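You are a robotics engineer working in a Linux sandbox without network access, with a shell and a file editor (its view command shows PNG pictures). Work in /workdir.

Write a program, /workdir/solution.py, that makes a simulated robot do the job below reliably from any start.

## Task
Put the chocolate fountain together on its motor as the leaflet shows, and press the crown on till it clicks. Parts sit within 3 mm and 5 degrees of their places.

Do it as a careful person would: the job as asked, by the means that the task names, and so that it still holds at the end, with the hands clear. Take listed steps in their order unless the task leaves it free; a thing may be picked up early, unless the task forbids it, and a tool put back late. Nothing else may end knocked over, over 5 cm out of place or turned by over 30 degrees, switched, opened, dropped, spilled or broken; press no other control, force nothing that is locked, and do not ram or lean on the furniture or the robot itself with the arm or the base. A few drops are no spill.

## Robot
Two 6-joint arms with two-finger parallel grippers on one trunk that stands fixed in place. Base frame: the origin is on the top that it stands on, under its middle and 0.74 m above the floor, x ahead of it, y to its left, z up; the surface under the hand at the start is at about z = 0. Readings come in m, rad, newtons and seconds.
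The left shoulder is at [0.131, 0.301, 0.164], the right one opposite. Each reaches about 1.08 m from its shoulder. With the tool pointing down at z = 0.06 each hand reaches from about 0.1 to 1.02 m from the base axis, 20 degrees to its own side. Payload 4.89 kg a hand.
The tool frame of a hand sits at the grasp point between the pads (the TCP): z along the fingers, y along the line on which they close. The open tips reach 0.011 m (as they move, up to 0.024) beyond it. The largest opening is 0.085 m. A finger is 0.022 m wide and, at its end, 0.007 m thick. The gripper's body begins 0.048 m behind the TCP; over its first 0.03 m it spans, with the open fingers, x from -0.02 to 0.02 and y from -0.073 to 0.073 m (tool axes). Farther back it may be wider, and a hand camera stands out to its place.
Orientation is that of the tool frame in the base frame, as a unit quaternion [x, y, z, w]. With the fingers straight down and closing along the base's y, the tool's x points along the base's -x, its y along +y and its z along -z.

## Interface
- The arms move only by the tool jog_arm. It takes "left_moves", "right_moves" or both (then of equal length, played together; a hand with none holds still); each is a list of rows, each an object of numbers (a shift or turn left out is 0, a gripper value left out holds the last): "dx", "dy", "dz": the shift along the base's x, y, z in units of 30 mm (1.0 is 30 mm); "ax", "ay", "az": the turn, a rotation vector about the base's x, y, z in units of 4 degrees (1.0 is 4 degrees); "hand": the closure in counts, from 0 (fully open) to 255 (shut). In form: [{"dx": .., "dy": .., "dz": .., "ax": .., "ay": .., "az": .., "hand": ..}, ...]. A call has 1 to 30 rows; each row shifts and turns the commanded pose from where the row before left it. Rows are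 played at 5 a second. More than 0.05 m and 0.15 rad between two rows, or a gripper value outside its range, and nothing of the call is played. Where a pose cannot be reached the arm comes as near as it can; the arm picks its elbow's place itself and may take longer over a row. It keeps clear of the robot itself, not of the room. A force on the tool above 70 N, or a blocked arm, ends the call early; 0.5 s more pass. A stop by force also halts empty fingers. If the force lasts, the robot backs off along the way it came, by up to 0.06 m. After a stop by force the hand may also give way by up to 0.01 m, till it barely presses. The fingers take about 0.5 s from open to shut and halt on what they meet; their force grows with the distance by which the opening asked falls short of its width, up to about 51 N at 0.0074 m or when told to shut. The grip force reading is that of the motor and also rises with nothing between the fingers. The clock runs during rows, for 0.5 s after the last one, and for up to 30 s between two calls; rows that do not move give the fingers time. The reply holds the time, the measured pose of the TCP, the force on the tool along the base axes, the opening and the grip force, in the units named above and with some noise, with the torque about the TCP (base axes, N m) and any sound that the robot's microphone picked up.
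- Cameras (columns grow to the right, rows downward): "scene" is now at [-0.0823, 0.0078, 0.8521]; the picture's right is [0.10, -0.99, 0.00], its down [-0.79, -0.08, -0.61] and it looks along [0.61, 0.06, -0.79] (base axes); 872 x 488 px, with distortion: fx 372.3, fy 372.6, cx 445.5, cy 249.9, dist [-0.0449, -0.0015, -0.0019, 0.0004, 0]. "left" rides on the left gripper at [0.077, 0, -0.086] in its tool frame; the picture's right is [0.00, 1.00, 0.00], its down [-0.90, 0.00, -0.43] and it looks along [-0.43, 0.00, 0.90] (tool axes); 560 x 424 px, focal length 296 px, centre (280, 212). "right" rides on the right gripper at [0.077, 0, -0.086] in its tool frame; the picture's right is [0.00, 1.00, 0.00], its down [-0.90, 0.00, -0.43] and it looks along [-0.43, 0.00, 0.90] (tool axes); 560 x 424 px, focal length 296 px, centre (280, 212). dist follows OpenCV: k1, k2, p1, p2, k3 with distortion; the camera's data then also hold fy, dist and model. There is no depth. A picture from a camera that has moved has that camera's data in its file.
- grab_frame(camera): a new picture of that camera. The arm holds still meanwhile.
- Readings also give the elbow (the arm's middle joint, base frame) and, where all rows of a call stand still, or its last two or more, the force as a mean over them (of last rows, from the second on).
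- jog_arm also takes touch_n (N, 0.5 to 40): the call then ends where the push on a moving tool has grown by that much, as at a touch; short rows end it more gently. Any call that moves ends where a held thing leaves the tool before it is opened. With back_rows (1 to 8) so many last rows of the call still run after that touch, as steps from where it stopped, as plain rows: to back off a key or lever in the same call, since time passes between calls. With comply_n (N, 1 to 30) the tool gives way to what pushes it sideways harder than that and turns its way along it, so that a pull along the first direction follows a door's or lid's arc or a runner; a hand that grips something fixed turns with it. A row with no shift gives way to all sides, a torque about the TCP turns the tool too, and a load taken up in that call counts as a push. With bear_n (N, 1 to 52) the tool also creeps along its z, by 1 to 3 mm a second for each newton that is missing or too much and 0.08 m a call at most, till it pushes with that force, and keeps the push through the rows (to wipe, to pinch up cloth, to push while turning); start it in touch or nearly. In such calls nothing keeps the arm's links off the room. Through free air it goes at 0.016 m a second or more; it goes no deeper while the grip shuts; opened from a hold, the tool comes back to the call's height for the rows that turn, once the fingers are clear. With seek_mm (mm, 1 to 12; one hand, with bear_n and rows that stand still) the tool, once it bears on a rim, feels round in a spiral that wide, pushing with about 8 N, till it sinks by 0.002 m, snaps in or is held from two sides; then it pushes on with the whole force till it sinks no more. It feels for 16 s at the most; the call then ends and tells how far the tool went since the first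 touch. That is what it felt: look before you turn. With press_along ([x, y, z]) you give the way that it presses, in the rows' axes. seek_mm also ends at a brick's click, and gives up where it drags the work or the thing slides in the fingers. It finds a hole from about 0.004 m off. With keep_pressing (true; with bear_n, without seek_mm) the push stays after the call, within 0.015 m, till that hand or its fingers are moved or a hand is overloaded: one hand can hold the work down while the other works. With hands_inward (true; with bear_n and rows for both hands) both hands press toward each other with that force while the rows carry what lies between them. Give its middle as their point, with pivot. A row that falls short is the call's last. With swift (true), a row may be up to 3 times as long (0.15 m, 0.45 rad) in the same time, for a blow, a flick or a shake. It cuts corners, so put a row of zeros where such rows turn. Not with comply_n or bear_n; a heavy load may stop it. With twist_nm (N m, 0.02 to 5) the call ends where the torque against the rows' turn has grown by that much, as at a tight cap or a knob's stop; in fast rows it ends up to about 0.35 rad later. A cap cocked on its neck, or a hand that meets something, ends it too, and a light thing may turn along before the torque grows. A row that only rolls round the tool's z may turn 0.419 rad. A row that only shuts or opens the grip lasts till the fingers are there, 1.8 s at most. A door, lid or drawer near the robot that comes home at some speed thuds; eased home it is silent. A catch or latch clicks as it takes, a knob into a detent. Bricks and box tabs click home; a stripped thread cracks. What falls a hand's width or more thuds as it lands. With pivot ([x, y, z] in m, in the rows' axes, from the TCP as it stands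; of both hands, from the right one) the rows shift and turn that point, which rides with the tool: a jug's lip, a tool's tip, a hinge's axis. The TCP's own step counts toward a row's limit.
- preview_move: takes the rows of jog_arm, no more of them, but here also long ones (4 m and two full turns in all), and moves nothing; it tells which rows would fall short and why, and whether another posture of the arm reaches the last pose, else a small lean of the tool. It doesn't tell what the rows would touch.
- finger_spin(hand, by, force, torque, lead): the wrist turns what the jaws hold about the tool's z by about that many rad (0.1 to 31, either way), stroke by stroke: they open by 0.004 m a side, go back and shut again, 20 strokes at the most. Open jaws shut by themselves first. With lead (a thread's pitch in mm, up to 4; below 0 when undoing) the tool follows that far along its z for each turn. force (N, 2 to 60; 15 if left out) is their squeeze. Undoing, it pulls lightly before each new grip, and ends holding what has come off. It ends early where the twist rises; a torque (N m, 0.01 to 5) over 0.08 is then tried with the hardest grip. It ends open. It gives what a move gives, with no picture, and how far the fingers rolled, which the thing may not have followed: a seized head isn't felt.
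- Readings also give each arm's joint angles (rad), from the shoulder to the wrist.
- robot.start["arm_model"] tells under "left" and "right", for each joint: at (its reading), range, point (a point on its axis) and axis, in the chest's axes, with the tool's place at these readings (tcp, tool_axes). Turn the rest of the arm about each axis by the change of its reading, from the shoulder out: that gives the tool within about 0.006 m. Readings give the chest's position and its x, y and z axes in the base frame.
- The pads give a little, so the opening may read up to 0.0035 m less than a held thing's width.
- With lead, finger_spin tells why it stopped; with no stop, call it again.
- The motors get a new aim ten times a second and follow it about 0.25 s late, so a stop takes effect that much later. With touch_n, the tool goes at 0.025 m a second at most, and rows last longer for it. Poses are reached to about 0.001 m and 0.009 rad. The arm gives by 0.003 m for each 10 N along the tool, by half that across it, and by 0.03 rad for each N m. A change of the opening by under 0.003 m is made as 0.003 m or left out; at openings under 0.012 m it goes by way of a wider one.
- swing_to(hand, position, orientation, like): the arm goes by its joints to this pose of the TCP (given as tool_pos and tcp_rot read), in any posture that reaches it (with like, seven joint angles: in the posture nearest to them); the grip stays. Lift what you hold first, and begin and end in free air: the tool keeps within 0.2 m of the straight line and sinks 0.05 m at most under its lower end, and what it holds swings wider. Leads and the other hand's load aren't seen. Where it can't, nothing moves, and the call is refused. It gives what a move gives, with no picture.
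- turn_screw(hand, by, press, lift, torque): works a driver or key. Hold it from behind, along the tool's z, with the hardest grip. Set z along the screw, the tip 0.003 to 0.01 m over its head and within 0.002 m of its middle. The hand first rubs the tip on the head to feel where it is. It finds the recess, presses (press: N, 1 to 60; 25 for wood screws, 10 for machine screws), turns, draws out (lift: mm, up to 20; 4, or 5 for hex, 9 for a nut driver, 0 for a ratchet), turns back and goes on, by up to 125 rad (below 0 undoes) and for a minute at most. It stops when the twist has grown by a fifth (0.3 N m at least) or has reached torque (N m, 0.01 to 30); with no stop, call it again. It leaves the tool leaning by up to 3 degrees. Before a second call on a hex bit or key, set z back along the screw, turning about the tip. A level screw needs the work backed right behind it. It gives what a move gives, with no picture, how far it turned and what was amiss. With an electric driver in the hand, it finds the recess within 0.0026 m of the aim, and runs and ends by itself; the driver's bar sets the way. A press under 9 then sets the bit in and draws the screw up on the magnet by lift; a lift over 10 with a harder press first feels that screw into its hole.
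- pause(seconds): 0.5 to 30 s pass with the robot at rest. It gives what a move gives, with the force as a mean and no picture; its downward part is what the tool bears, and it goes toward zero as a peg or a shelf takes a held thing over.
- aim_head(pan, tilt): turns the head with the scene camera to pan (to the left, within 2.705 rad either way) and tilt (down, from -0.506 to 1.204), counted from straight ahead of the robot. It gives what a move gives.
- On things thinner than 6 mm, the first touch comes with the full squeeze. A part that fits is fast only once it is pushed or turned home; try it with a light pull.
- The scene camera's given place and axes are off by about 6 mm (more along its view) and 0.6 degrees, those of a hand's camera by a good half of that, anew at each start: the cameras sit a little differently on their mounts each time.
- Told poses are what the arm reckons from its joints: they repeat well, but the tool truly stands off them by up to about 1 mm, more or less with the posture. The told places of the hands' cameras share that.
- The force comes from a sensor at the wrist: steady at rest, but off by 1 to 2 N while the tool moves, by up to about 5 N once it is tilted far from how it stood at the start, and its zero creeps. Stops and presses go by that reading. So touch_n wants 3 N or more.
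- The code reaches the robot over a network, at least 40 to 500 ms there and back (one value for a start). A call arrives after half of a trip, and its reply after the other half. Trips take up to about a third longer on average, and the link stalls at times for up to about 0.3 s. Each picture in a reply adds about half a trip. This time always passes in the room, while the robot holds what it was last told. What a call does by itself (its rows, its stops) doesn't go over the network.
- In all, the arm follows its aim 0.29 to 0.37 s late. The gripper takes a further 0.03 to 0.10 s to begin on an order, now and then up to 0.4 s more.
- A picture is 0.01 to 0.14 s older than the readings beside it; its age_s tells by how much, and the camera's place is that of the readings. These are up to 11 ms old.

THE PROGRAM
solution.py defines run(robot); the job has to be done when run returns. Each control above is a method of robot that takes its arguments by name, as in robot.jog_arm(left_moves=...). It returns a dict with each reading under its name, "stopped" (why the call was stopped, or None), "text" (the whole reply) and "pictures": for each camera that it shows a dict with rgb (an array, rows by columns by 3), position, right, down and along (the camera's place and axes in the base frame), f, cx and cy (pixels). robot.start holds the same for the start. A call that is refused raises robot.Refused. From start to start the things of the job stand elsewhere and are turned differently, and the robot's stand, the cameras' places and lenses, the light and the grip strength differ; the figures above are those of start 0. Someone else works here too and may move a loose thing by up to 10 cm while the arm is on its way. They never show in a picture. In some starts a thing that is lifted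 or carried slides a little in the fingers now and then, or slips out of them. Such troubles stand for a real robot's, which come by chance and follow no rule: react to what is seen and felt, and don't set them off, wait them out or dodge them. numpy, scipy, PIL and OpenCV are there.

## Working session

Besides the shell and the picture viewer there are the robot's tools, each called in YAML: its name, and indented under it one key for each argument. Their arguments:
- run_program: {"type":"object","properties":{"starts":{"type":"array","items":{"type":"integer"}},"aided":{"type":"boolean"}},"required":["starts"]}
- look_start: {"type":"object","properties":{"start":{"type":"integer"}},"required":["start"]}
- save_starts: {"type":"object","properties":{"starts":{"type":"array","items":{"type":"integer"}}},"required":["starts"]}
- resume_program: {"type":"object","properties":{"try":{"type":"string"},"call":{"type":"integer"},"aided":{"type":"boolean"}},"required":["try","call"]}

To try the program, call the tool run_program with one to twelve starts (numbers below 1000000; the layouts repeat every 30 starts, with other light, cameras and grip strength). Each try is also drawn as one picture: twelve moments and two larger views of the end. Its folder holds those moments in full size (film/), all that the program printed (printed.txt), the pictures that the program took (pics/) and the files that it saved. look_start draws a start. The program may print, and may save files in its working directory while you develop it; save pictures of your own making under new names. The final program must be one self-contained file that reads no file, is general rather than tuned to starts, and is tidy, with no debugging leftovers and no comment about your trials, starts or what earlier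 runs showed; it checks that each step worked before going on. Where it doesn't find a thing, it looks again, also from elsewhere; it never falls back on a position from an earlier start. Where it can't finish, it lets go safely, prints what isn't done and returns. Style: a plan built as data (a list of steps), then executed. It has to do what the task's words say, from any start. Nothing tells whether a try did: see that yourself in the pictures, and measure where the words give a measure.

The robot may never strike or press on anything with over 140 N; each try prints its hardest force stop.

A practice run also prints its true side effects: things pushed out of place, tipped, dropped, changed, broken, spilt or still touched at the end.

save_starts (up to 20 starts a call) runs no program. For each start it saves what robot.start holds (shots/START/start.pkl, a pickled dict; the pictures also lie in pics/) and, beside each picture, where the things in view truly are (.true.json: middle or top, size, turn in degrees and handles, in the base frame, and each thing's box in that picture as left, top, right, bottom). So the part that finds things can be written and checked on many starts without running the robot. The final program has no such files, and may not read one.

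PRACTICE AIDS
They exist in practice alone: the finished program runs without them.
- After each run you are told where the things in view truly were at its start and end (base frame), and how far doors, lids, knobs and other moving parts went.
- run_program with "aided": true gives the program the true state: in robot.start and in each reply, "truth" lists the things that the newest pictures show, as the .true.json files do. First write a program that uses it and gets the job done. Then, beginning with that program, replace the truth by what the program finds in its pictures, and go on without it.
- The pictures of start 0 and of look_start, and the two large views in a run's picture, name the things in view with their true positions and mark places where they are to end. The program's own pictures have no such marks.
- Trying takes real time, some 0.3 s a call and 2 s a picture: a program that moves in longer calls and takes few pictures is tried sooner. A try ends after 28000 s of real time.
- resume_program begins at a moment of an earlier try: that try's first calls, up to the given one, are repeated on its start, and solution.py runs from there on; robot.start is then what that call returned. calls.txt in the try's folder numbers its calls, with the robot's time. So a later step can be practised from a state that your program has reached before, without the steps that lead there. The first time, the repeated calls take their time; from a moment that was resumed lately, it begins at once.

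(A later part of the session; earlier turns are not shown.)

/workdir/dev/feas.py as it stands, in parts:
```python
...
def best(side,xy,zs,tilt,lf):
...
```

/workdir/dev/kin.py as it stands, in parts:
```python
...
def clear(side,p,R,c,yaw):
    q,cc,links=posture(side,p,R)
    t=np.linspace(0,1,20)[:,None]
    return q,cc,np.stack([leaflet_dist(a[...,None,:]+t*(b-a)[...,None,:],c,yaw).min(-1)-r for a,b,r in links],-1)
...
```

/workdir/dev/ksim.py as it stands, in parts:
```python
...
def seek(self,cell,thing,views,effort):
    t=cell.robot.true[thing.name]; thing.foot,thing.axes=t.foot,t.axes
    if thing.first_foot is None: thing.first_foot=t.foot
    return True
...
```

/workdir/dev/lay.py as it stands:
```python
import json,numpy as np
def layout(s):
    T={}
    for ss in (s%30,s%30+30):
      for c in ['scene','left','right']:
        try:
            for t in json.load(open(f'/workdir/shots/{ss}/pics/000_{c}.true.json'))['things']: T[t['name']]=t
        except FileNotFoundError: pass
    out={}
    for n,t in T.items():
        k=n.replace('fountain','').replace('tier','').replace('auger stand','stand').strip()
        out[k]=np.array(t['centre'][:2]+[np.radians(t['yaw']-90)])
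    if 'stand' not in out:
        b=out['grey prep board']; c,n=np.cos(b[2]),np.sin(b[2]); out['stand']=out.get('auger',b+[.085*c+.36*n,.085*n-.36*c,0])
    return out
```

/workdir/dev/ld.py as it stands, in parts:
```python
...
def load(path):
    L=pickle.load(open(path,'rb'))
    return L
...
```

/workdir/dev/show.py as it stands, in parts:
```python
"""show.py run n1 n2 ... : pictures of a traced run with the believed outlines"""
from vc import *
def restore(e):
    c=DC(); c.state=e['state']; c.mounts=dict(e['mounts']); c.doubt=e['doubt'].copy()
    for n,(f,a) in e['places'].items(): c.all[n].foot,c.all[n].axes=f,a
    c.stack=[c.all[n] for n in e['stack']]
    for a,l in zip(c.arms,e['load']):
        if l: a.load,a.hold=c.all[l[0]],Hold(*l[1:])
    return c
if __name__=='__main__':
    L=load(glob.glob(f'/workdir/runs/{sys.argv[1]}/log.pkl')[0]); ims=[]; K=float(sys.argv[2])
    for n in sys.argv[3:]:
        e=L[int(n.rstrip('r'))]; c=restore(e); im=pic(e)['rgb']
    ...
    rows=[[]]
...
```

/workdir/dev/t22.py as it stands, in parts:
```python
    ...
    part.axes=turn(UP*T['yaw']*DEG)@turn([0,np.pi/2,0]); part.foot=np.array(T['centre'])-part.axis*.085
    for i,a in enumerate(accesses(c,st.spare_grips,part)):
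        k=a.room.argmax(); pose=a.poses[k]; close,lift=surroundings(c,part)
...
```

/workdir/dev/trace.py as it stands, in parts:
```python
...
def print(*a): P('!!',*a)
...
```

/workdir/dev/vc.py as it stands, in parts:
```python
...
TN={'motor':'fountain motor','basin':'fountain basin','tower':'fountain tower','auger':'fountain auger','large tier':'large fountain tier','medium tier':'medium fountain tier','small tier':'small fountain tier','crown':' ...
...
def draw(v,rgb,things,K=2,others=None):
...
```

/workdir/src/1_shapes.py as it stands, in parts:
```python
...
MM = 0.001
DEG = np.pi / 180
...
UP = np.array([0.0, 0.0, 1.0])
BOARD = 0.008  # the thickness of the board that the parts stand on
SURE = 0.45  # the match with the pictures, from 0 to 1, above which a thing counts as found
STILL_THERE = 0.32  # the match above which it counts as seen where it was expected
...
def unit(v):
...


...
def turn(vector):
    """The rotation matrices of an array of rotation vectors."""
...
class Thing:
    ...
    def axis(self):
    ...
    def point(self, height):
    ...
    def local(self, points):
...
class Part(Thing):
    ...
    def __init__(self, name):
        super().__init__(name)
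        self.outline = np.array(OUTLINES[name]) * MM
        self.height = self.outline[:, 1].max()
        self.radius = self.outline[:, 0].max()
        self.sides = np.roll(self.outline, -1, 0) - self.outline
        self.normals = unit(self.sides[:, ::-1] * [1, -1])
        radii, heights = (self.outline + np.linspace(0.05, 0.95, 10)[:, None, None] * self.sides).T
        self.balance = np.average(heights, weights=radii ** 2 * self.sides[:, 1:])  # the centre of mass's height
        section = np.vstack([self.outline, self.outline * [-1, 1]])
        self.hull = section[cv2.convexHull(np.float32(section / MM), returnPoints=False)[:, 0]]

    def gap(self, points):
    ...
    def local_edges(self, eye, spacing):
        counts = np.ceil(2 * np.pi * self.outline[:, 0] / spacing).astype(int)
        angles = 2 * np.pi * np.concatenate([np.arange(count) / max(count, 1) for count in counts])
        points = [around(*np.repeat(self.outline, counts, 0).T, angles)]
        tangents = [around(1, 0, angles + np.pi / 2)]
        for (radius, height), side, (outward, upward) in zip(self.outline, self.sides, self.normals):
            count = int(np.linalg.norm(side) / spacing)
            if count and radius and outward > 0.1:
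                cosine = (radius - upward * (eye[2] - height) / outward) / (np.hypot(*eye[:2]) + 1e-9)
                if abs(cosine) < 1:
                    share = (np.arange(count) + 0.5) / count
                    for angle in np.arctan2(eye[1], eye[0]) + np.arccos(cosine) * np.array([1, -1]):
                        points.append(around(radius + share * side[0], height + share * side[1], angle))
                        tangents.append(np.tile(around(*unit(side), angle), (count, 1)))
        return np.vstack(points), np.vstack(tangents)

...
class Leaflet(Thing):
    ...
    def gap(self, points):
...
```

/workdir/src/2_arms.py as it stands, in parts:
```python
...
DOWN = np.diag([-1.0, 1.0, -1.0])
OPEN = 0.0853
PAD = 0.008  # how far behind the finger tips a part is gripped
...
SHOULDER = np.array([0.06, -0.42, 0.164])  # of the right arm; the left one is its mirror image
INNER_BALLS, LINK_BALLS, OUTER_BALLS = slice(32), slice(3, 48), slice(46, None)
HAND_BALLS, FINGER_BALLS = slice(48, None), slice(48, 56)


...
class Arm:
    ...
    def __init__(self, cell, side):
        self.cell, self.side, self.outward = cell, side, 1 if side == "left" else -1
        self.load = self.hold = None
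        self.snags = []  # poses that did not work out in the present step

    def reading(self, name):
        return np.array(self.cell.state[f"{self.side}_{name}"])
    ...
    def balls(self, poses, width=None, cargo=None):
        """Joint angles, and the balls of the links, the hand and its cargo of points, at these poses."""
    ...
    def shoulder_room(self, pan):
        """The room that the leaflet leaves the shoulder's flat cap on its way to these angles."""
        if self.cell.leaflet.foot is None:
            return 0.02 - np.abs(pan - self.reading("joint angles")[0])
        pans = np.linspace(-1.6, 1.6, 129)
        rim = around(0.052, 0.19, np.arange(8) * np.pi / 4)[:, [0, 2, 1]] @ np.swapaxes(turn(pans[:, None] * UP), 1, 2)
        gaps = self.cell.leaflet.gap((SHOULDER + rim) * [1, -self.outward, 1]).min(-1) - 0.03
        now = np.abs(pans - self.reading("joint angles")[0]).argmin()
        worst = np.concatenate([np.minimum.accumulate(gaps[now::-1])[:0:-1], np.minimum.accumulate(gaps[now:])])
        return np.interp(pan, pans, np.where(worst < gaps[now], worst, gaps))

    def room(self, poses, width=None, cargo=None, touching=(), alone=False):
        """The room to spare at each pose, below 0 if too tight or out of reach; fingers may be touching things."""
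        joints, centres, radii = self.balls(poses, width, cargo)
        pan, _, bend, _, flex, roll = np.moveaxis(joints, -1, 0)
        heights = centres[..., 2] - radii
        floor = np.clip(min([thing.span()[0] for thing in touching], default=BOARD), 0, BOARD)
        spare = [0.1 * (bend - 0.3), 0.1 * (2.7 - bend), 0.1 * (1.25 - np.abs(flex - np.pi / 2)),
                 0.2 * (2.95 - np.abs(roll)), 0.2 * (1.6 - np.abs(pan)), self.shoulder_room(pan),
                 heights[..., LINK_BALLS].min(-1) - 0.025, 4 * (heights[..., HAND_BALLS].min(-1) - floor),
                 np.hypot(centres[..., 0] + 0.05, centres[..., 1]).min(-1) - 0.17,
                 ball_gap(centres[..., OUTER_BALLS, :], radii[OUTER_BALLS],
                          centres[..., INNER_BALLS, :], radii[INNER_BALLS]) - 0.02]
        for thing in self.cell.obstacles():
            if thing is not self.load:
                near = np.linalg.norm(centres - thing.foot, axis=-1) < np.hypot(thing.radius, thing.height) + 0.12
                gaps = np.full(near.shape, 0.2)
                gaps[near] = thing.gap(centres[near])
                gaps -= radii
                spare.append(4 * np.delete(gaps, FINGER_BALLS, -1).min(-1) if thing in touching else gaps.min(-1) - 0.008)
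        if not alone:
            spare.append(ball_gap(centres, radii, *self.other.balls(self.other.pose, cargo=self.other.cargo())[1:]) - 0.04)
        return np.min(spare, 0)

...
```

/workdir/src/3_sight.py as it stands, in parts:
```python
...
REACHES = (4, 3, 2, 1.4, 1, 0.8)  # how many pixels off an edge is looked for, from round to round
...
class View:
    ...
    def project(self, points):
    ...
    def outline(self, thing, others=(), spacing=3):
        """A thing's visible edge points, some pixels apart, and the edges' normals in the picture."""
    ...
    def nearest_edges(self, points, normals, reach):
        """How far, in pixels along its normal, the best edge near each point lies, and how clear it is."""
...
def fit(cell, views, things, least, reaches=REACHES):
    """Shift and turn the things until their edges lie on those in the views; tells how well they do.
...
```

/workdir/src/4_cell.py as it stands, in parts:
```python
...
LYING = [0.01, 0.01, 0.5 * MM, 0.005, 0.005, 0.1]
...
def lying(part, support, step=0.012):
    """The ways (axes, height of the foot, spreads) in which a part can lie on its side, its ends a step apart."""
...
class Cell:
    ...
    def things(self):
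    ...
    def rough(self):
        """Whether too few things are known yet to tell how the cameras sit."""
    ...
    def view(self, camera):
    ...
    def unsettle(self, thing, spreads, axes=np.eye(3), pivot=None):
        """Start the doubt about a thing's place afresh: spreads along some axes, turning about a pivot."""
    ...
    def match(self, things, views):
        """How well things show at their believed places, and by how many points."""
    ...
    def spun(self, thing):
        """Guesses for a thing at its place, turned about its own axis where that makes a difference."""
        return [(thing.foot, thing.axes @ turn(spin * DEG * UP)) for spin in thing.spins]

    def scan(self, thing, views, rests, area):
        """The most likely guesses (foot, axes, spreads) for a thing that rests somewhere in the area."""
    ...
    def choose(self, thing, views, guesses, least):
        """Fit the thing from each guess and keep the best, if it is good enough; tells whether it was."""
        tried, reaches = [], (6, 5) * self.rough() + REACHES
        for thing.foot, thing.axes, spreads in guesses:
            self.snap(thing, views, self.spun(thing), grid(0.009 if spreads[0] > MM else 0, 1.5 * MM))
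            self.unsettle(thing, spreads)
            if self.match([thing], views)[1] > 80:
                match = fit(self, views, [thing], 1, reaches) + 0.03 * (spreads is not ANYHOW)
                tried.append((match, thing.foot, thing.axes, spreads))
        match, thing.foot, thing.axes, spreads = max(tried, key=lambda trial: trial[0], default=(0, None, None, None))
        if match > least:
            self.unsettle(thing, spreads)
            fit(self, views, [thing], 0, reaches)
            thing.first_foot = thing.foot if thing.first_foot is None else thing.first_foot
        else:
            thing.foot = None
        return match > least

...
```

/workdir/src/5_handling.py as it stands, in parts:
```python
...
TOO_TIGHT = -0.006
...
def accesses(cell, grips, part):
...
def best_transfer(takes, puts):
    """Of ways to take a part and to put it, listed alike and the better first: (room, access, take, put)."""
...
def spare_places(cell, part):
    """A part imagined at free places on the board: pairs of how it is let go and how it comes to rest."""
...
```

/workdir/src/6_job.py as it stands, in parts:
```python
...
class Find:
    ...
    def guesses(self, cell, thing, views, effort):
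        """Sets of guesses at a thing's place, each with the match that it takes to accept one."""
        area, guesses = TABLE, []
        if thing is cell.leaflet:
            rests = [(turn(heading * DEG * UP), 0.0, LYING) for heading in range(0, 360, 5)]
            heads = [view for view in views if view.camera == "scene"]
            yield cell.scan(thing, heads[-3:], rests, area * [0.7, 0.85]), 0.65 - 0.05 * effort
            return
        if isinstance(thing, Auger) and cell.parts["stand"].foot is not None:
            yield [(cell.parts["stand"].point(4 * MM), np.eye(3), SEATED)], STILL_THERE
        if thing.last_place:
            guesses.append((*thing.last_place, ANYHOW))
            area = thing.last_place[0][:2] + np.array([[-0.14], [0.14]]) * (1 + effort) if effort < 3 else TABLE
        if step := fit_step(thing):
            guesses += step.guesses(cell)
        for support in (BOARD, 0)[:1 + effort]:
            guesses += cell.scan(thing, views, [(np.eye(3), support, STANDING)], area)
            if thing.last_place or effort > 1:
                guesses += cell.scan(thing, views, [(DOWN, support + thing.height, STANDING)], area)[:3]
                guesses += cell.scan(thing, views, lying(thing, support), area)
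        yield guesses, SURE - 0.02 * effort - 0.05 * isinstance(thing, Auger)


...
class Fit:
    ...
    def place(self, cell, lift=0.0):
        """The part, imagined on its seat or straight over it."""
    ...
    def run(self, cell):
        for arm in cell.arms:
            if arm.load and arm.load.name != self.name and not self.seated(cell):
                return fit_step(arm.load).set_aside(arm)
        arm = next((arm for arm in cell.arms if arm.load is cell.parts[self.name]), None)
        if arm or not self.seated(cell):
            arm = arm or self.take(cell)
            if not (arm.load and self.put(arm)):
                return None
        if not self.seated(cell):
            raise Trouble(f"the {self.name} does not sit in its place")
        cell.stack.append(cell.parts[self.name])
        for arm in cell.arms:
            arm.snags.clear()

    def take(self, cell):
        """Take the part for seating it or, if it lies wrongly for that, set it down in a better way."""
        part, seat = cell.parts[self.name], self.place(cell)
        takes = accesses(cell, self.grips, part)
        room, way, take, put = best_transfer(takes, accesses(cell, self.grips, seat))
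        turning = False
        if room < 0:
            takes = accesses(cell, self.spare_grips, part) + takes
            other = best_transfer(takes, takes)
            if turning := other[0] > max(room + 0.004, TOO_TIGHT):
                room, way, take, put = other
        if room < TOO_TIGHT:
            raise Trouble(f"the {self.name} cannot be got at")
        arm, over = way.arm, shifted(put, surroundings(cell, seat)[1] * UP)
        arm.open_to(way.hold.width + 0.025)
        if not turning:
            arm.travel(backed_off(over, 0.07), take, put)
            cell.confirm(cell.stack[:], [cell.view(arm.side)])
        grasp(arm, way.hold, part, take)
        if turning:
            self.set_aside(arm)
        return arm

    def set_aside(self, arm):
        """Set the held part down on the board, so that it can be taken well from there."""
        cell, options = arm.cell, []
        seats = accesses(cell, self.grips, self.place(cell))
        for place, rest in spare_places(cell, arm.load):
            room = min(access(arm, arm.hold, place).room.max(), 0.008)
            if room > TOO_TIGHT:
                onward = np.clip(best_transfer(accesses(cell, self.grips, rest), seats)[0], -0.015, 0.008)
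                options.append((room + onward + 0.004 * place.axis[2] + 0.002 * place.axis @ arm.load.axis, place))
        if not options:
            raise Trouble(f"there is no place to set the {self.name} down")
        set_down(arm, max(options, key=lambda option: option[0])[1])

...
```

View /tmp/a.png

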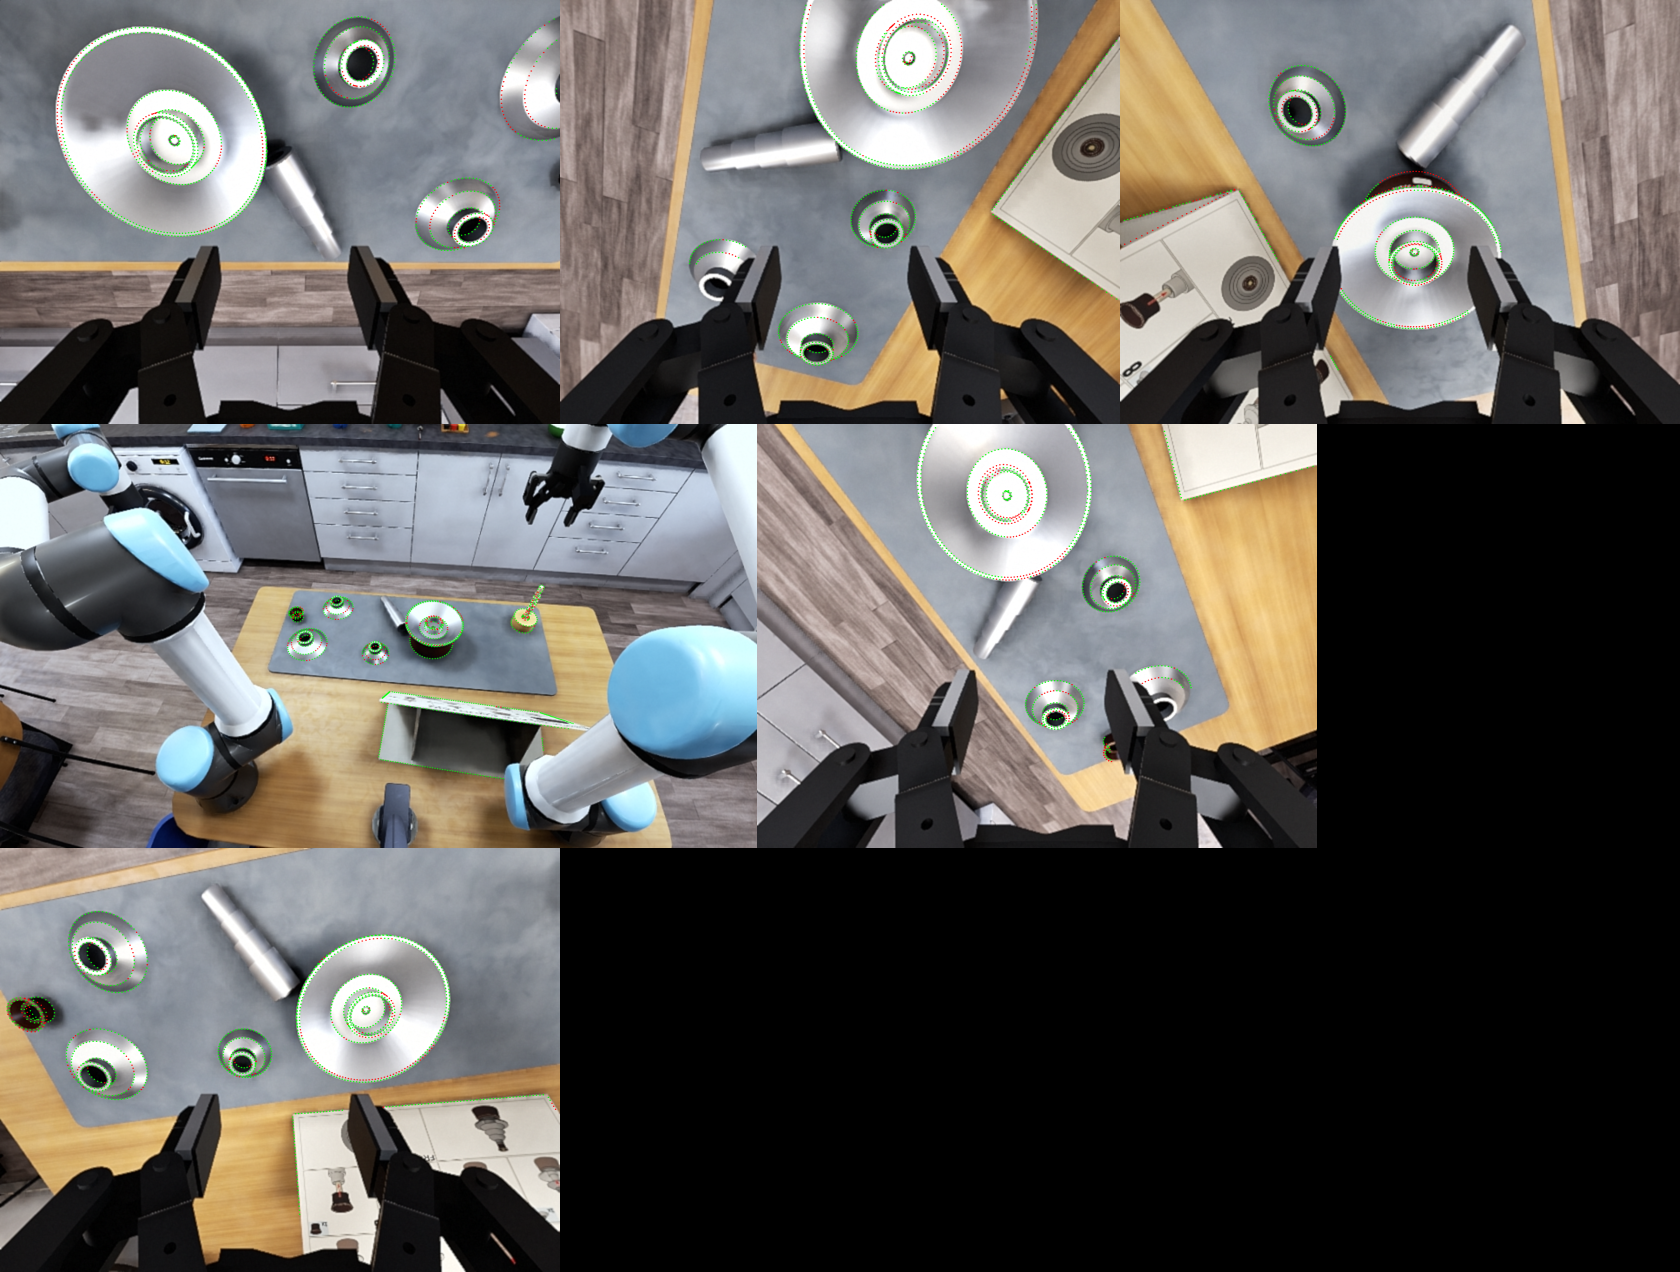

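```bash
cd /workdir/dev && cat > t23.py <<'E'
from show import *
L=load('/workdir/runs/018_start102/log.pkl'); c=restore(L[32]); views=[c.view(e) for e in L[32:36]]; T=L[35]['T']['fountain tower']; print(T)
t=c.parts['tower']; print(t.balance,[(np.degrees(np.arccos(a[2,2])),h) for a,h,_ in lying(t,BOARD,9)])
t0=time.process_time(); gs=c.scan(t,views,lying(t,BOARD),np.array(T['centre'][:2])+np.array([[-.14],[.14]])); print(time.process_time()-t0)
for g in gs:
    ok=c.choose(t,views,[g],0); print((t.point(.075)-T['centre'])*1e3,t.axis,c.match([t],views)); t.foot=None
c.choose(t,views,gs,0)
R=[]
for v in views:
    P,N=v.outline(t,c.things()); m=v.nearest_edges(P,N,.8)[1]; loc=t.local(P); r=np.hypot(*loc[:,:2].T); face=unit(v.place()[0]-P)@t.axis
    ring=np.min([np.hypot(r-a,loc[:,2]-b) for a,b in t.outline],0)<1e-6; step=ring&(loc[:,2]>.01)&(loc[:,2]<.14)
    print(v.camera,f'face {face.mean():.2f}',[(k,int(s.sum()),round(float(m[s].mean()),2)) for k,s in (('side',~ring),('step',step),('end',ring&~step)) if s.any()])
E
python t23.py
```

```text
{'name': 'fountain tower', 'centre': [0.62, 0.05, 0.027], 'size': [0.043, 0.043, 0.15], 'yaw': -64.0, 'tilt': 95, 'foot_top_z': [-0.008, 0.063]}
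0.05457221150893821 [(np.float64(94.53777250785869), np.float64(0.03370488619401868)), (np.float64(89.99999999999999), np.float64(0.029499999999601855))]
10.006160468000001
[-84.04 -51.55   2.92] [-0.56  0.83  0.  ] (np.float64(0.17738377423202553), 443)
[-34.22 -84.54   0.77] [-0.27  0.96 -0.08] (np.float64(0.20911614825683938), 347)
[-28.77 -83.33   1.09] [-0.35  0.93 -0.08] (np.float64(0.21477908879909913), 396)
[ 3.57 -4.5   0.56] [ 0.86  0.5  -0.08] (np.float64(0.33459355186180706), 571)
[-2.35  9.08  2.38] [ 0.85  0.53 -0.  ] (np.float64(0.1869712755834924), 651)
[-1.72 13.72  1.09] [-0.79 -0.61 -0.08] (np.float64(0.18009948639260867), 784)
left face -0.46 [('side', 66, 0.5), ('step', 50, 0.11), ('end', 56, 0.35)]
left face -0.35 [('side', 71, 0.45), ('step', 52, 0.1), ('end', 41, 0.45)]
left face -0.14 [('side', 84, 0.5), ('step', 53, 0.02), ('end', 44, 0.32)]
scene face -0.64 [('side', 23, 0.49), ('step', 20, 0.19), ('end', 23, 0.35)]
```

```bash
cd /workdir && python - <<'E'
def sub(f,a,b,n=1):
    s=open(f).read(); assert s.count(a)>=1,(f,a); assert n is None or s.count(a)==n,(f,a,s.count(a)); open(f,'w').write(s.replace(a,b))
sub('src/1_shapes.py','''        counts = np.ceil(2 * np.pi * self.outline[:, 0] / spacing).astype(int)
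''','''        counts = np.ceil(2 * np.pi * self.outline[:, 0] / spacing).astype(int)
        if unit(eye - self.height / 2 * UP)[2] < 0.3:
            counts[self.ledges | np.roll(self.ledges, 1)] = 0  # a narrow ledge shows only from above
''')
sub('src/1_shapes.py','''        radii, heights = (self.outline''','''        rising = self.normals[:, 0] > 0.999
        self.ledges = np.roll(rising, 1) & np.roll(rising, -1) & (np.linalg.norm(self.sides, axis=1) < 3 * MM)
        radii, heights = (self.outline''')
sub('src/2_arms.py','''        self.snags = []  # poses that did not work out in the present step
''','''        self.snags = []  # poses that did not work out in the present step
        self.leaflet_margin = LEAFLET_MARGIN
''')
E
cd dev; cat >> t23.py <<'E'
print({n:p.ledges.sum() for n,p in c.parts.items()})
ims=[draw(v,pic(e)['rgb'],[t],3,c.things()) for v,e in zip(views[:3],L[32:35])]
out=[]
for v,im in zip(views,ims):
    x,y=np.int32(v.project(t.point(.075))*3); out.append(np.pad(im,((280,280),(280,280),(0,0)))[y:y+560,x:x+560])
cv2.imwrite('/tmp/a.png',np.hstack(out)[...,::-1])
E
sed -i 's/^OPEN = 0.0853/OPEN = 0.0853\nLEAFLET_MARGIN = 0.03  # how far a shoulder keeps from the leaflet, unless a part cannot be got at so/' ../src/2_arms.py; python t23.py
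```

```text
{'name': 'fountain tower', 'centre': [0.62, 0.05, 0.027], 'size': [0.043, 0.043, 0.15], 'yaw': -64.0, 'tilt': 95, 'foot_top_z': [-0.008, 0.063]}
0.05457221150893821 [(np.float64(94.53777250785869), np.float64(0.03370488619401868)), (np.float64(89.99999999999999), np.float64(0.029499999999601855))]
9.191031472999999
[-2.59  8.61  2.44] [ 0.85  0.53 -0.  ] (np.float64(0.2566893438869354), 452)
[ 1.79 -2.24  0.84] [ 0.88  0.46 -0.08] (np.float64(0.3603575882677046), 427)
[-4.09  8.12  1.37] [ 0.85  0.52 -0.07] (np.float64(0.25668340170413556), 449)
[-2.66  8.94  2.72] [0.87 0.49 0.  ] (np.float64(0.20844523933525874), 465)
[ 2.27 -2.95  0.42] [ 0.88  0.48 -0.08] (np.float64(0.3462837883106129), 423)
[-84.32 -50.8    1.94] [-0.55  0.84 -0.  ] (np.float64(0.1848486493593879), 277)
left face -0.43 [('side', 67, 0.25), ('end', 67, 0.53)]
left face -0.32 [('side', 71, 0.37), ('end', 48, 0.44)]
left face -0.14 [('side', 84, 0.3), ('end', 43, 0.4)]
scene face -0.64 [('side', 23, 0.43), ('end', 24, 0.45)]
{'motor': np.int64(0), 'basin': np.int64(0), 'tower': np.int64(3), 'auger': np.int64(2), 'large tier': np.int64(0), 'medium tier': np.int64(0), 'small tier': np.int64(0), 'crown': np.int64(0), 'stand': np.int64(0)}
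```

View /tmp/a.png

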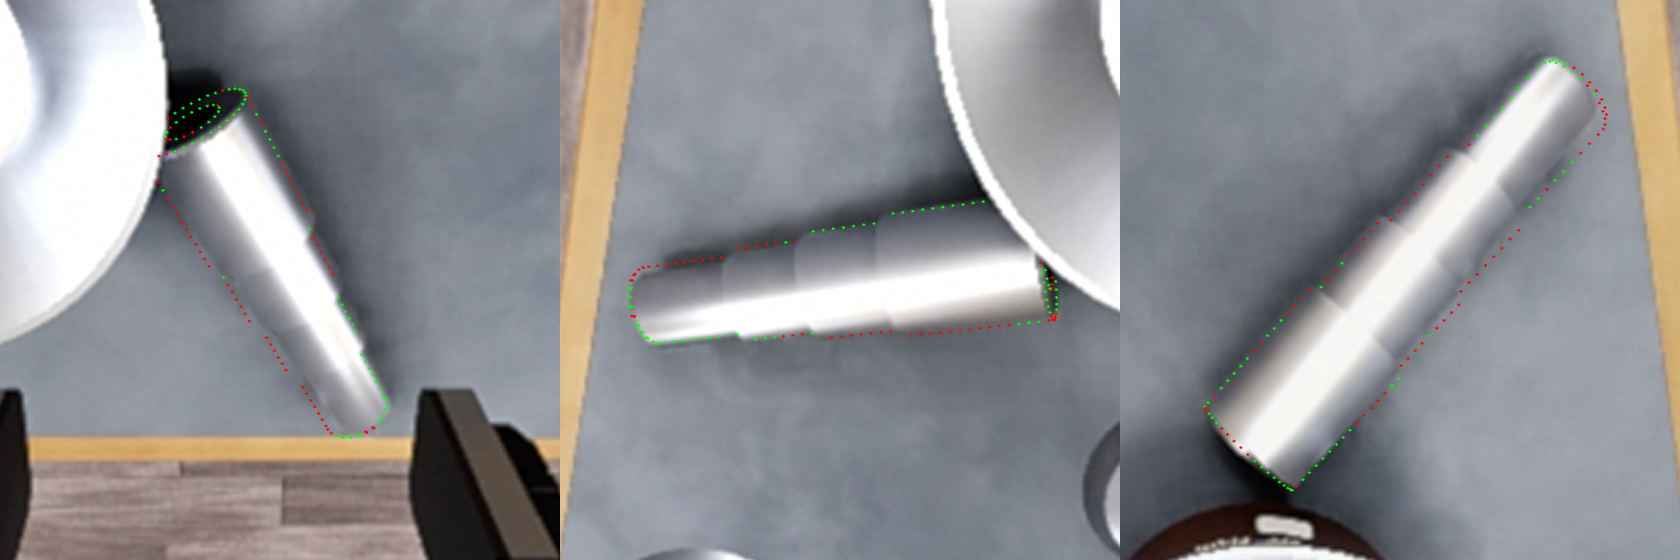

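```bash
cd /workdir/dev && python - <<'E'
from show import *
for s,ns in ((102,range(19,50)),(68,range(19,34))):
    L=load(f'/workdir/runs/018_start{s}/log.pkl')
    print(s,[(n,round(L[n]['state']['time_s']),[round(x*1e3) for x in L[n]['T']['fountain tower']['centre'][:2]],L[n]['T']['fountain tower']['tilt']) for n in ns])
L=load(f'/workdir/runs/018_start88/log.pkl')
print([(n,round(L[n]['state']['time_s']),[round(x*1e3) for x in L[n]['T']['fountain auger']['centre'][:2]]) for n in range(44,74)])
E
```

```text
102 [(19, 114, [624, 70], 0), (20, 129, [670, 140], 95), (21, 133, [670, 140], 95), (22, 141, [670, 140], 95), (23, 145, [670, 140], 95), (24, 164, [670, 140], 95), (25, 173, [670, 140], 95), (26, 177, [670, 140], 95), (27, 181, [670, 140], 95), (28, 217, [670, 140], 95), (29, 220, [670, 140], 95), (30, 223, [670, 140], 95), (31, 237, [614, 59], 90), (32, 247, [620, 50], 95), (33, 251, [620, 50], 95), (34, 259, [620, 50], 95), (35, 263, [620, 50], 95), (36, 281, [620, 50], 95), (37, 290, [620, 50], 95), (38, 294, [620, 50], 95), (39, 299, [620, 50], 95), (40, 335, [620, 50], 95), (41, 345, [620, 50], 95), (42, 350, [620, 50], 95), (43, 354, [620, 50], 95), (44, 387, [620, 50], 95), (45, 389, [620, 50], 95), (46, 391, [620, 50], 95), (47, 400, [620, 50], 95), (48, 402, [620, 50], 95), (49, 404, [620, 50], 95)]
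68 [(19, 116, [693, -150], 0), (20, 136, [593, -213], 95), (21, 140, [593, -213], 95), (22, 148, [593, -213], 95), (23, 152, [593, -213], 95), (24, 177, [593, -213], 95), (25, 180, [593, -213], 95), (26, 182, [593, -213], 95), (27, 198, [674, -129], 94), (28, 216, [676, -127], 89), (29, 222, [676, -127], 89), (30, 235, [676, -127], 89), (31, 240, [676, -127], 89), (32, 265, [676, -127], 89), (33, 269, [676, -127], 89)]
[(44, 319, [611, -271]), (45, 342, [681, -28]), (46, 349, [681, -28]), (47, 362, [681, -28]), (48, 371, [681, -28]), (49, 392, [681, -28]), (50, 395, [681, -28]), (51, 398, [681, -28]), (52, 412, [608, -165]), (53, 431, [603, -172]), (54, 439, [603, -172]), (55, 449, [603, -172]), (56, 452, [603, -172]), (57, 475, [603, -172]), (58, 479, [529, -143]), (59, 493, [529, -143]), (60, 498, [529, -143]), (61, 507, [529, -143]), (62, 511, [529, -143]), (63, 533, [529, -143]), (64, 536, [529, -143]), (65, 539, [529, -143]), (66, 554, [498, -101]), (67, 573, [503, -95]), (68, 578, [503, -95]), (69, 587, [503, -95]), (70, 591, [503, -95]), (71, 609, [503, -95]), (72, 614, [503, -95]), (73, 617, [503, -95])]
```

```bash
cd /workdir/dev && cat > t24.py <<'E'
from show import *
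for s,n0,name in ((102,32,'tower'),(102,20,'tower'),(102,36,'tower'),(68,20,'tower'),(68,28,'tower')):
    L=load(f'/workdir/runs/018_start{s}/log.pkl'); c=restore(L[n0]); views=[c.view(e) for e in L[n0:n0+4]]; T=L[n0+3]['T'][TN[name]]
    t=c.parts[name]; C=np.array(T['centre']); best=[]
    gs=c.scan(t,views,lying(t,BOARD),C[:2]+np.array([[-.14],[.14]]))
    g=min(gs,key=lambda g:np.linalg.norm(g[0]+g[1][:,2]*.075-C)); h0=np.arctan2(g[1][1,2],g[1][0,2])
    for dh in np.arange(-6,6.1,1):
        ax=turn(UP*(h0+dh*DEG))@turn([0,(94.54 if T['tilt']>92 else 90)*DEG,0])
        t.foot,t.axes=C-ax[:,2]*.075,ax; c.unsettle(t,LYING); m0=c.match([t],views)[0]
        best.append((fit(c,views,[t],1,(1.4,1,.8)),m0,dh,fit(c,views,[t],1)))
    t.foot=None; print(s,n0,np.array(max(best)),'guess off',(g[0]+g[1][:,2]*.075-C)*1e3)
    out=[]
    for g in gs:
        c.choose(t,views,[g],0); out.append(f'{c.match([t],views)[0]:.2f}/{np.linalg.norm(t.point(.075)-C)*1e3:.0f}'); t.foot=None
    print('   ',out)
E
python t24.py
```

```text
102 32 [0.41 0.29 2.   0.42] guess off [-2.   -1.    0.77]
    ['0.26/9', '0.36/3', '0.26/9', '0.21/10', '0.35/4', '0.18/98']
102 20 [0.45 0.38 3.   0.45] guess off [-4.    1.   -0.23]
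    ['0.45/1', '0.39/3', '0.20/12', '0.28/6', '0.20/13', '0.21/6']
102 36 [ 0.39  0.29 -4.    0.39] guess off [-2.  -1.   2.5]
    ['0.42/6', '0.41/6', '0.42/5', '0.41/6', '0.40/6', '0.28/8']
68 20 [ 0.54  0.41 -2.    0.55] guess off [-2.   2.   1.5]
    ['0.55/1', '0.30/8', '0.39/3', '0.48/1', '0.38/4', '0.29/8']
68 28 [ 0.31  0.25 -1.    0.34] guess off [ 2.   1.  -0.5]
    ['0.35/3', '0.36/7', '0.31/6', '0.31/6', '0.21/41', '0.21/51']
```

```bash
cd /workdir/dev && cat > t25.py <<'E'
from show import *
L=load(f'/workdir/runs/018_start101/log.pkl')
n=[i for i,e in enumerate(L) if 'tower' in e['places'] and i>25][0]; c=restore(L[n]); t=c.parts['tower']; print(n,t.foot,t.axis)
out=[]
for i in range(28,n):
    v=c.view(L[i]); m=c.match([t],[v]); print(i,v.camera,m)
    if m[1]>10:
        im=draw(v,pic(L[i])['rgb'],[t],2,c.things()); x,y=np.int32(v.project(t.point(.075))*2); out.append(np.pad(im,((600,600),(600,600),(0,0)))[y+400:y+800,x+400:x+800])
cv2.imwrite('/tmp/a.png',np.hstack(out[:4])[...,::-1])
E
python t25.py
```

```text
41 [0.2  0.73 0.03] [-1.    0.05 -0.08]
28 right (np.float64(0.0), 0)
29 right (np.float64(0.0), 0)
30 right (np.float64(0.0), 0)
31 scene (np.float64(0.2771104709208494), 58)
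32 left (np.float64(0.0), 0)
33 left (np.float64(0.0), 0)
34 left (np.float64(0.0), 0)
35 right (np.float64(0.0), 0)
36 right (np.float64(0.0), 0)
37 right (np.float64(0.0), 0)
38 scene (np.float64(0.4389592946656883), 37)
39 scene (np.float64(0.0), 0)
40 scene (np.float64(0.38559626742386294), 27)
```

View /tmp/a.png

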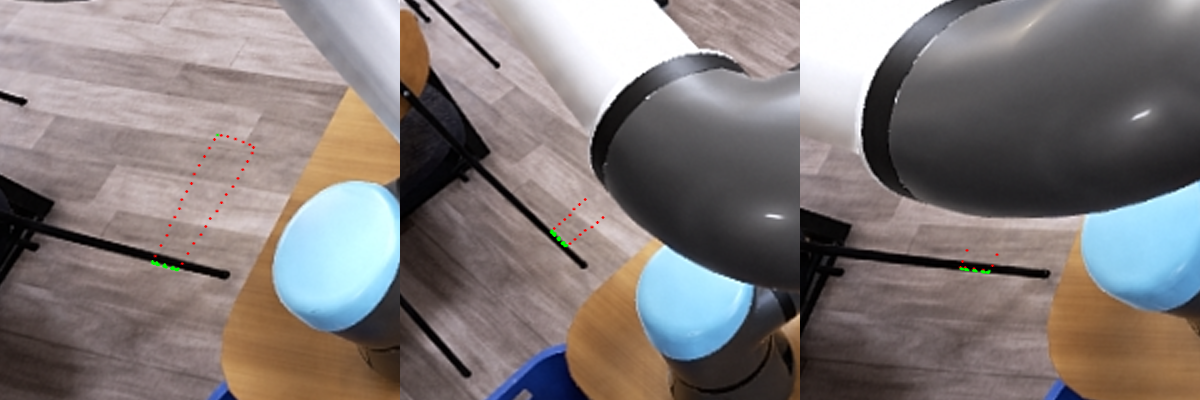

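```bash
cd /workdir && python - <<'E'
def sub(f,a,b,n=1):
    s=open(f).read(); assert s.count(a)>=1,(f,a); assert n is None or s.count(a)==n,(f,a,s.count(a)); open(f,'w').write(s.replace(a,b))
sub('src/4_cell.py','''        """Guesses for a thing at its place, turned about its own axis where that makes a difference."""
        return [(thing.foot, thing.axes @ turn(spin * DEG * UP)) for spin in thing.spins]
''','''        """Guesses for a thing at its place, turned about its own axis and, if it lies, a little about its middle."""
        middle, swings = thing.point(thing.height / 2), (-3, -1.5, 0, 1.5, 3) if abs(thing.axis[2]) < 0.5 else [0]
        return [(middle + swing @ (thing.foot - middle), swing @ thing.axes @ turn(spin * DEG * UP))
                for swing in turn(np.outer(swings, DEG * UP)) for spin in thing.spins]
''')
sub('src/4_cell.py','''            if self.match([thing], views)[1] > 80:
''','''            if self.match([thing], close if thing.last_place and close else views)[1] > 80:
''')
sub('src/4_cell.py','''        tried, reaches = [], (6, 5) * self.rough() + REACHES
''','''        tried, reaches = [], (6, 5) * self.rough() + REACHES
        close = [view for view in views if view.hand and thing is not self.leaflet]
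''')
E
cd dev; python t24.py; sed -i 's/tried, reaches = \[\], (6, 5) \* self.rough() + REACHES/tried, reaches = [], (6, 5) * self.rough() + REACHES[2 * bool(thing.last_place):]/' ../src/4_cell.py; sed -i 's/t=c.parts\[name\]; C=/t=c.parts[name]; t.last_place=1; C=/' t24.py; python t24.py
```

```text
102 32 [0.41 0.29 2.   0.42] guess off [-2.   -1.    0.77]
    ['0.25/10', '0.43/6', '0.27/10', '0.26/10', '0.43/6', '0.19/98']
102 20 [0.45 0.38 3.   0.45] guess off [-4.    1.   -0.23]
    ['0.45/1', '0.46/1', '0.21/13', '0.46/1', '0.20/14', '0.25/7']
102 36 [ 0.39  0.29 -4.    0.39] guess off [-2.  -1.   2.5]
    ['0.42/5', '0.42/5', '0.42/5', '0.42/6', '0.42/5', '0.27/10']
68 20 [ 0.54  0.41 -2.    0.55] guess off [-2.   2.   1.5]
    ['0.55/1', '0.48/1', '0.55/1', '0.48/1', '0.38/4', '0.30/11']
68 28 [ 0.31  0.25 -1.    0.34] guess off [ 2.   1.  -0.5]
    ['0.34/4', '0.35/7', '0.35/4', '0.33/7', '0.21/34', '0.25/52']
102 32 [0.41 0.29 2.   0.42] guess off [-2.   -1.    0.77]
    ['0.25/10', '0.42/6', '0.25/10', '0.24/9', '0.43/5', '0.18/97']
102 20 [0.45 0.38 3.   0.45] guess off [-4.    1.   -0.23]
    ['0.45/1', '0.45/1', '0.22/12', '0.33/2', '0.20/13', '0.25/7']
102 36 [ 0.39  0.29 -4.    0.39] guess off [-2.  -1.   2.5]
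    ['0.42/5', '0.41/6', '0.41/6', '0.42/6', '0.39/6', '0.27/10']
68 20 [ 0.54  0.41 -2.    0.55] guess off [-2.   2.   1.5]
    ['0.55/1', '0.54/1', '0.55/1', '0.48/1', '0.37/4', '0.28/10']
68 28 [ 0.31  0.25 -1.    0.34] guess off [ 2.   1.  -0.5]
    ['0.33/3', '0.35/7', '0.33/4', '0.32/7', '0.20/34', '0.21/53']
```

```bash
cd /workdir && python - <<'E'
def sub(f,a,b,n=1):
    s=open(f).read(); assert s.count(a)>=1,(f,a); assert n is None or s.count(a)==n,(f,a,s.count(a)); open(f,'w').write(s.replace(a,b))
sub('src/4_cell.py','REACHES[2 * bool(thing.last_place):]','REACHES')
sub('src/6_job.py','SURE - 0.02 * effort - 0.05 * isinstance(thing, Auger)','max(SURE - 0.04 * (effort + isinstance(thing, Auger)), STILL_THERE)')
sub('src/2_arms.py','''LEAFLET_MARGIN = 0.03  # how far a shoulder keeps from the leaflet, unless a part cannot be got at so
''','')
sub('src/2_arms.py','''        self.leaflet_margin = LEAFLET_MARGIN
''','''        self.squeeze = 0  # how much of its margin to the leaflet the shoulder gives up in that step
''')
sub('src/2_arms.py','''.min(-1) - 0.03
''','''.min(-1) - 0.03 + self.squeeze
''')
sub('src/2_arms.py','''                gaps -= radii
''','''                gaps -= radii
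                gaps[..., SHOULDER_BALLS] += self.squeeze
''')
sub('src/2_arms.py','''INNER_BALLS, LINK_BALLS, OUTER_BALLS = slice(32), slice(3, 48), slice(46, None)
HAND_BALLS, FINGER_BALLS = slice(48, None), slice(48, 56)
''','''SHOULDER_BALLS, INNER_BALLS, LINK_BALLS = slice(8), slice(32), slice(3, 48)
OUTER_BALLS, HAND_BALLS, FINGER_BALLS = slice(46, None), slice(48, None), slice(48, 56)
''')
sub('src/6_job.py','''            arm.snags.clear()
''','''            arm.snags, arm.squeeze = [], 0
''')
sub('src/6_job.py','''            takes = accesses(cell, self.spare_grips, part) + takes
            other = best_transfer(takes, takes)
            if turning := other[0] > max(room + 0.004, TOO_TIGHT):
                room, way, take, put = other
        if room < TOO_TIGHT:
''','''            other = self.plan_turning(cell)
            if turning := other[0] > max(room + 0.004, TOO_TIGHT):
                room, way, take, put = other
        if room < TOO_TIGHT:
            for arm in cell.arms:
                arm.squeeze = min(arm.squeeze + 0.013, 0.026)
''')
sub('src/6_job.py','''    def set_aside(self, arm):
''','''    def plan_turning(self, cell):
        """A transfer that stands the part up at a free place or, failing that, any way to take it."""
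        part, grips = cell.parts[self.name], self.spare_grips + self.grips
        takes = accesses(cell, grips, part)
        for place, _ in spare_places(cell, part):
            if place.axis[2] > 0.99 and (transfer := best_transfer(takes, accesses(cell, grips, place)))[0] > 0:
                return transfer
        return best_transfer(takes, takes)

    def set_aside(self, arm):
''')
E
cd dev; export OMP_NUM_THREADS=1 OPENBLAS_NUM_THREADS=1; sed -i 's/    for i,a in enumerate(accesses/    c.arms[1].squeeze=.026\n    for i,a in enumerate(accesses/; /^print(hand_balls/d' t22.py; python t22.py; sed -i 's/thing.foot,thing.axes=t.foot,t.axes$/thing.foot,thing.axes=t.foot,t.axes; cell.unstack(thing)/' ksim.py; (timeout 550 python ksim.py 0.25 100 114 > /tmp/k1.txt & timeout 550 python ksim.py 0.25 115 129 > /tmp/k2.txt; wait); cut -c1-250 /tmp/k1.txt /tmp/k2.txt
```

```text
{'name': 'fountain auger', 'centre': [0.718, -0.499, 0.009], 'size': [0.019, 0.019, 0.17], 'yaw': -30.0, 'tilt': 90, 'foot_top_z': [-0.003, 0.021]}
0 right -13 leaflet@4 [ 782.95 -536.5    29.59] [150.  -0.  -0.]
1 right -7 leaflet@4 [ 781.16 -539.6    29.28] [-30.  10.  -0.]
6 right -15 leaflet@4 [ 718.   -499.     29.45] [150.  -0.  -0.]
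7 right -11 leaflet@4 [ 716.22 -502.08   29.14] [-30.  10.  -0.]
12 right -14 roll@2 [ 666.86 -473.58   29.14] [150. -10.  -0.]
13 right -13 leaflet@4 [ 666.86 -473.58   29.14] [-30.  10.  -0.]
{'name': 'fountain auger', 'centre': [0.472, -0.531, 0.009], 'size': [0.019, 0.019, 0.17], 'yaw': 32.0, 'tilt': 90, 'foot_top_z': [-0.003, 0.021]}
0 right -19 handfloor@0 [ 539.34 -497.23   28.35] [-148.  -20.    0.]
1 right -19 handfloor@0 [ 539.34 -497.23   28.35] [32. 20. -0.]
6 right -16 leaflet@4 [ 473.88 -534.01   29.14] [-148.  -10.   -0.]
7 right -16 leaflet@4 [ 473.88 -534.01   29.14] [32. 10.  0.]
12 right -9 leaflet@4 [ 425.54 -564.22   29.14] [-148.  -10.   -0.]
13 right -9 leaflet@4 [ 425.54 -564.22   29.14] [32. 10.  0.]
114 FAIL 132s cpu 27 9 ['the tower cannot be got at']
failed 1 of 15 {'basin': '0.083 0.000', 'tower': '0.087 0.004', 'auger': '0.122 0.004', 'large tier': '0.127 0.007', 'medium tier': '0.108 0.006', 'small tier': '0.175 0.006', 'crown': '0.142 0.001'}
failed 0 of 15 {'basin': '0.080 0.000', 'tower': '0.093 0.007', 'auger': '0.119 0.000', 'large tier': '0.154 0.004', 'medium tier': '0.129 0.004', 'small tier': '0.135 0.004', 'crown': '0.140 0.007'}
```

```bash
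cd /workdir/dev && cat >> t22.py <<'E'
        if a.arm.side=='right' and i//2 in (1,13):
            j,cen,rad=a.arm.balls(np.array(way)); g=c.leaflet.gap(cen)-rad; print('      ',np.int32(g[0,4:16]*1e3),np.int32(g[4,4:16]*1e3),j[0,:2])
E
python t22.py | grep -B1 '^    '; export OMP_NUM_THREADS=1; python ksim.py 0.25 114 | head -30 | cut -c1-200
```

```text
1 right -7 leaflet@4 [ 781.16 -539.6    29.28] [-30.  10.  -0.]
       [105  71  38  10  24   3   1  18  46  78 112 147] [104  70  37   9  23   3   0  15  41  71 104 140] [-0.41  0.72]
--
13 right -13 leaflet@4 [ 666.86 -473.58   29.14] [-30.  10.  -0.]
       [105  71  40  13  26   4  -4   4  26  56  91 127] [105  71  38  11  24   5  -5  -1  19  50  85 121] [-0.38  0.49]
--
1 right -19 handfloor@0 [ 539.34 -497.23   28.35] [32. 20. -0.]
       [ 95  60  26  -5   9  -4  -4   9  32  62  97 132] [ 95  60  25  -7   8  -4  -6   3  25  56  90 126] [-0.52  0.37]
--
13 right -9 leaflet@4 [ 425.54 -564.22   29.14] [32. 10.  0.]
       [ 96  61  26  -7   8   4   8  19  37  65  97 132] [ 96  61  27  -7   9   1   0   2  18  47  81 116] [-0.75  0.14]
== find all things
== put the basin on the motor
grasp right basin [-50.  -0. -15.]
basin to [ 0.47 -0.35] axis [0. 0. 1.]
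!! Trouble in the step 'put the basin on the motor': the basin slipped out of the fingers
== find all things
== put the basin on the motor
grasp right basin [-90.   0. -15.]
== put the tower on the basin
grasp right tower [-50.   0. -25.]
tower to [ 0.64 -0.19] axis [ 0.99  0.08 -0.08]
!! Trouble in the step 'put the tower on the basin': the tower slipped out of the fingers
== find all things
== put the tower on the basin
!! Trouble in the step 'put the tower on the basin': the tower cannot be got at
== put the tower on the basin
!! Trouble in the step 'put the tower on the basin': the tower cannot be got at
== put the tower on the basin
!! Trouble in the step 'put the tower on the basin': the tower cannot be got at
== put the tower on the basin
!! Trouble in the step 'put the tower on the basin': the tower cannot be got at
== put the tower on the basin
!! Trouble in the step 'put the tower on the basin': the tower cannot be got at
== put the tower on the basin
!! Trouble in the step 'put the tower on the basin': the tower cannot be got at
== put the tower on the basin
!! Trouble in the step 'put the tower on the basin': the tower cannot be got at
== put the tower on the basin
!! Trouble in the step 'put the tower on the basin': the tower cannot be got at
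== put the tower on the basin
```

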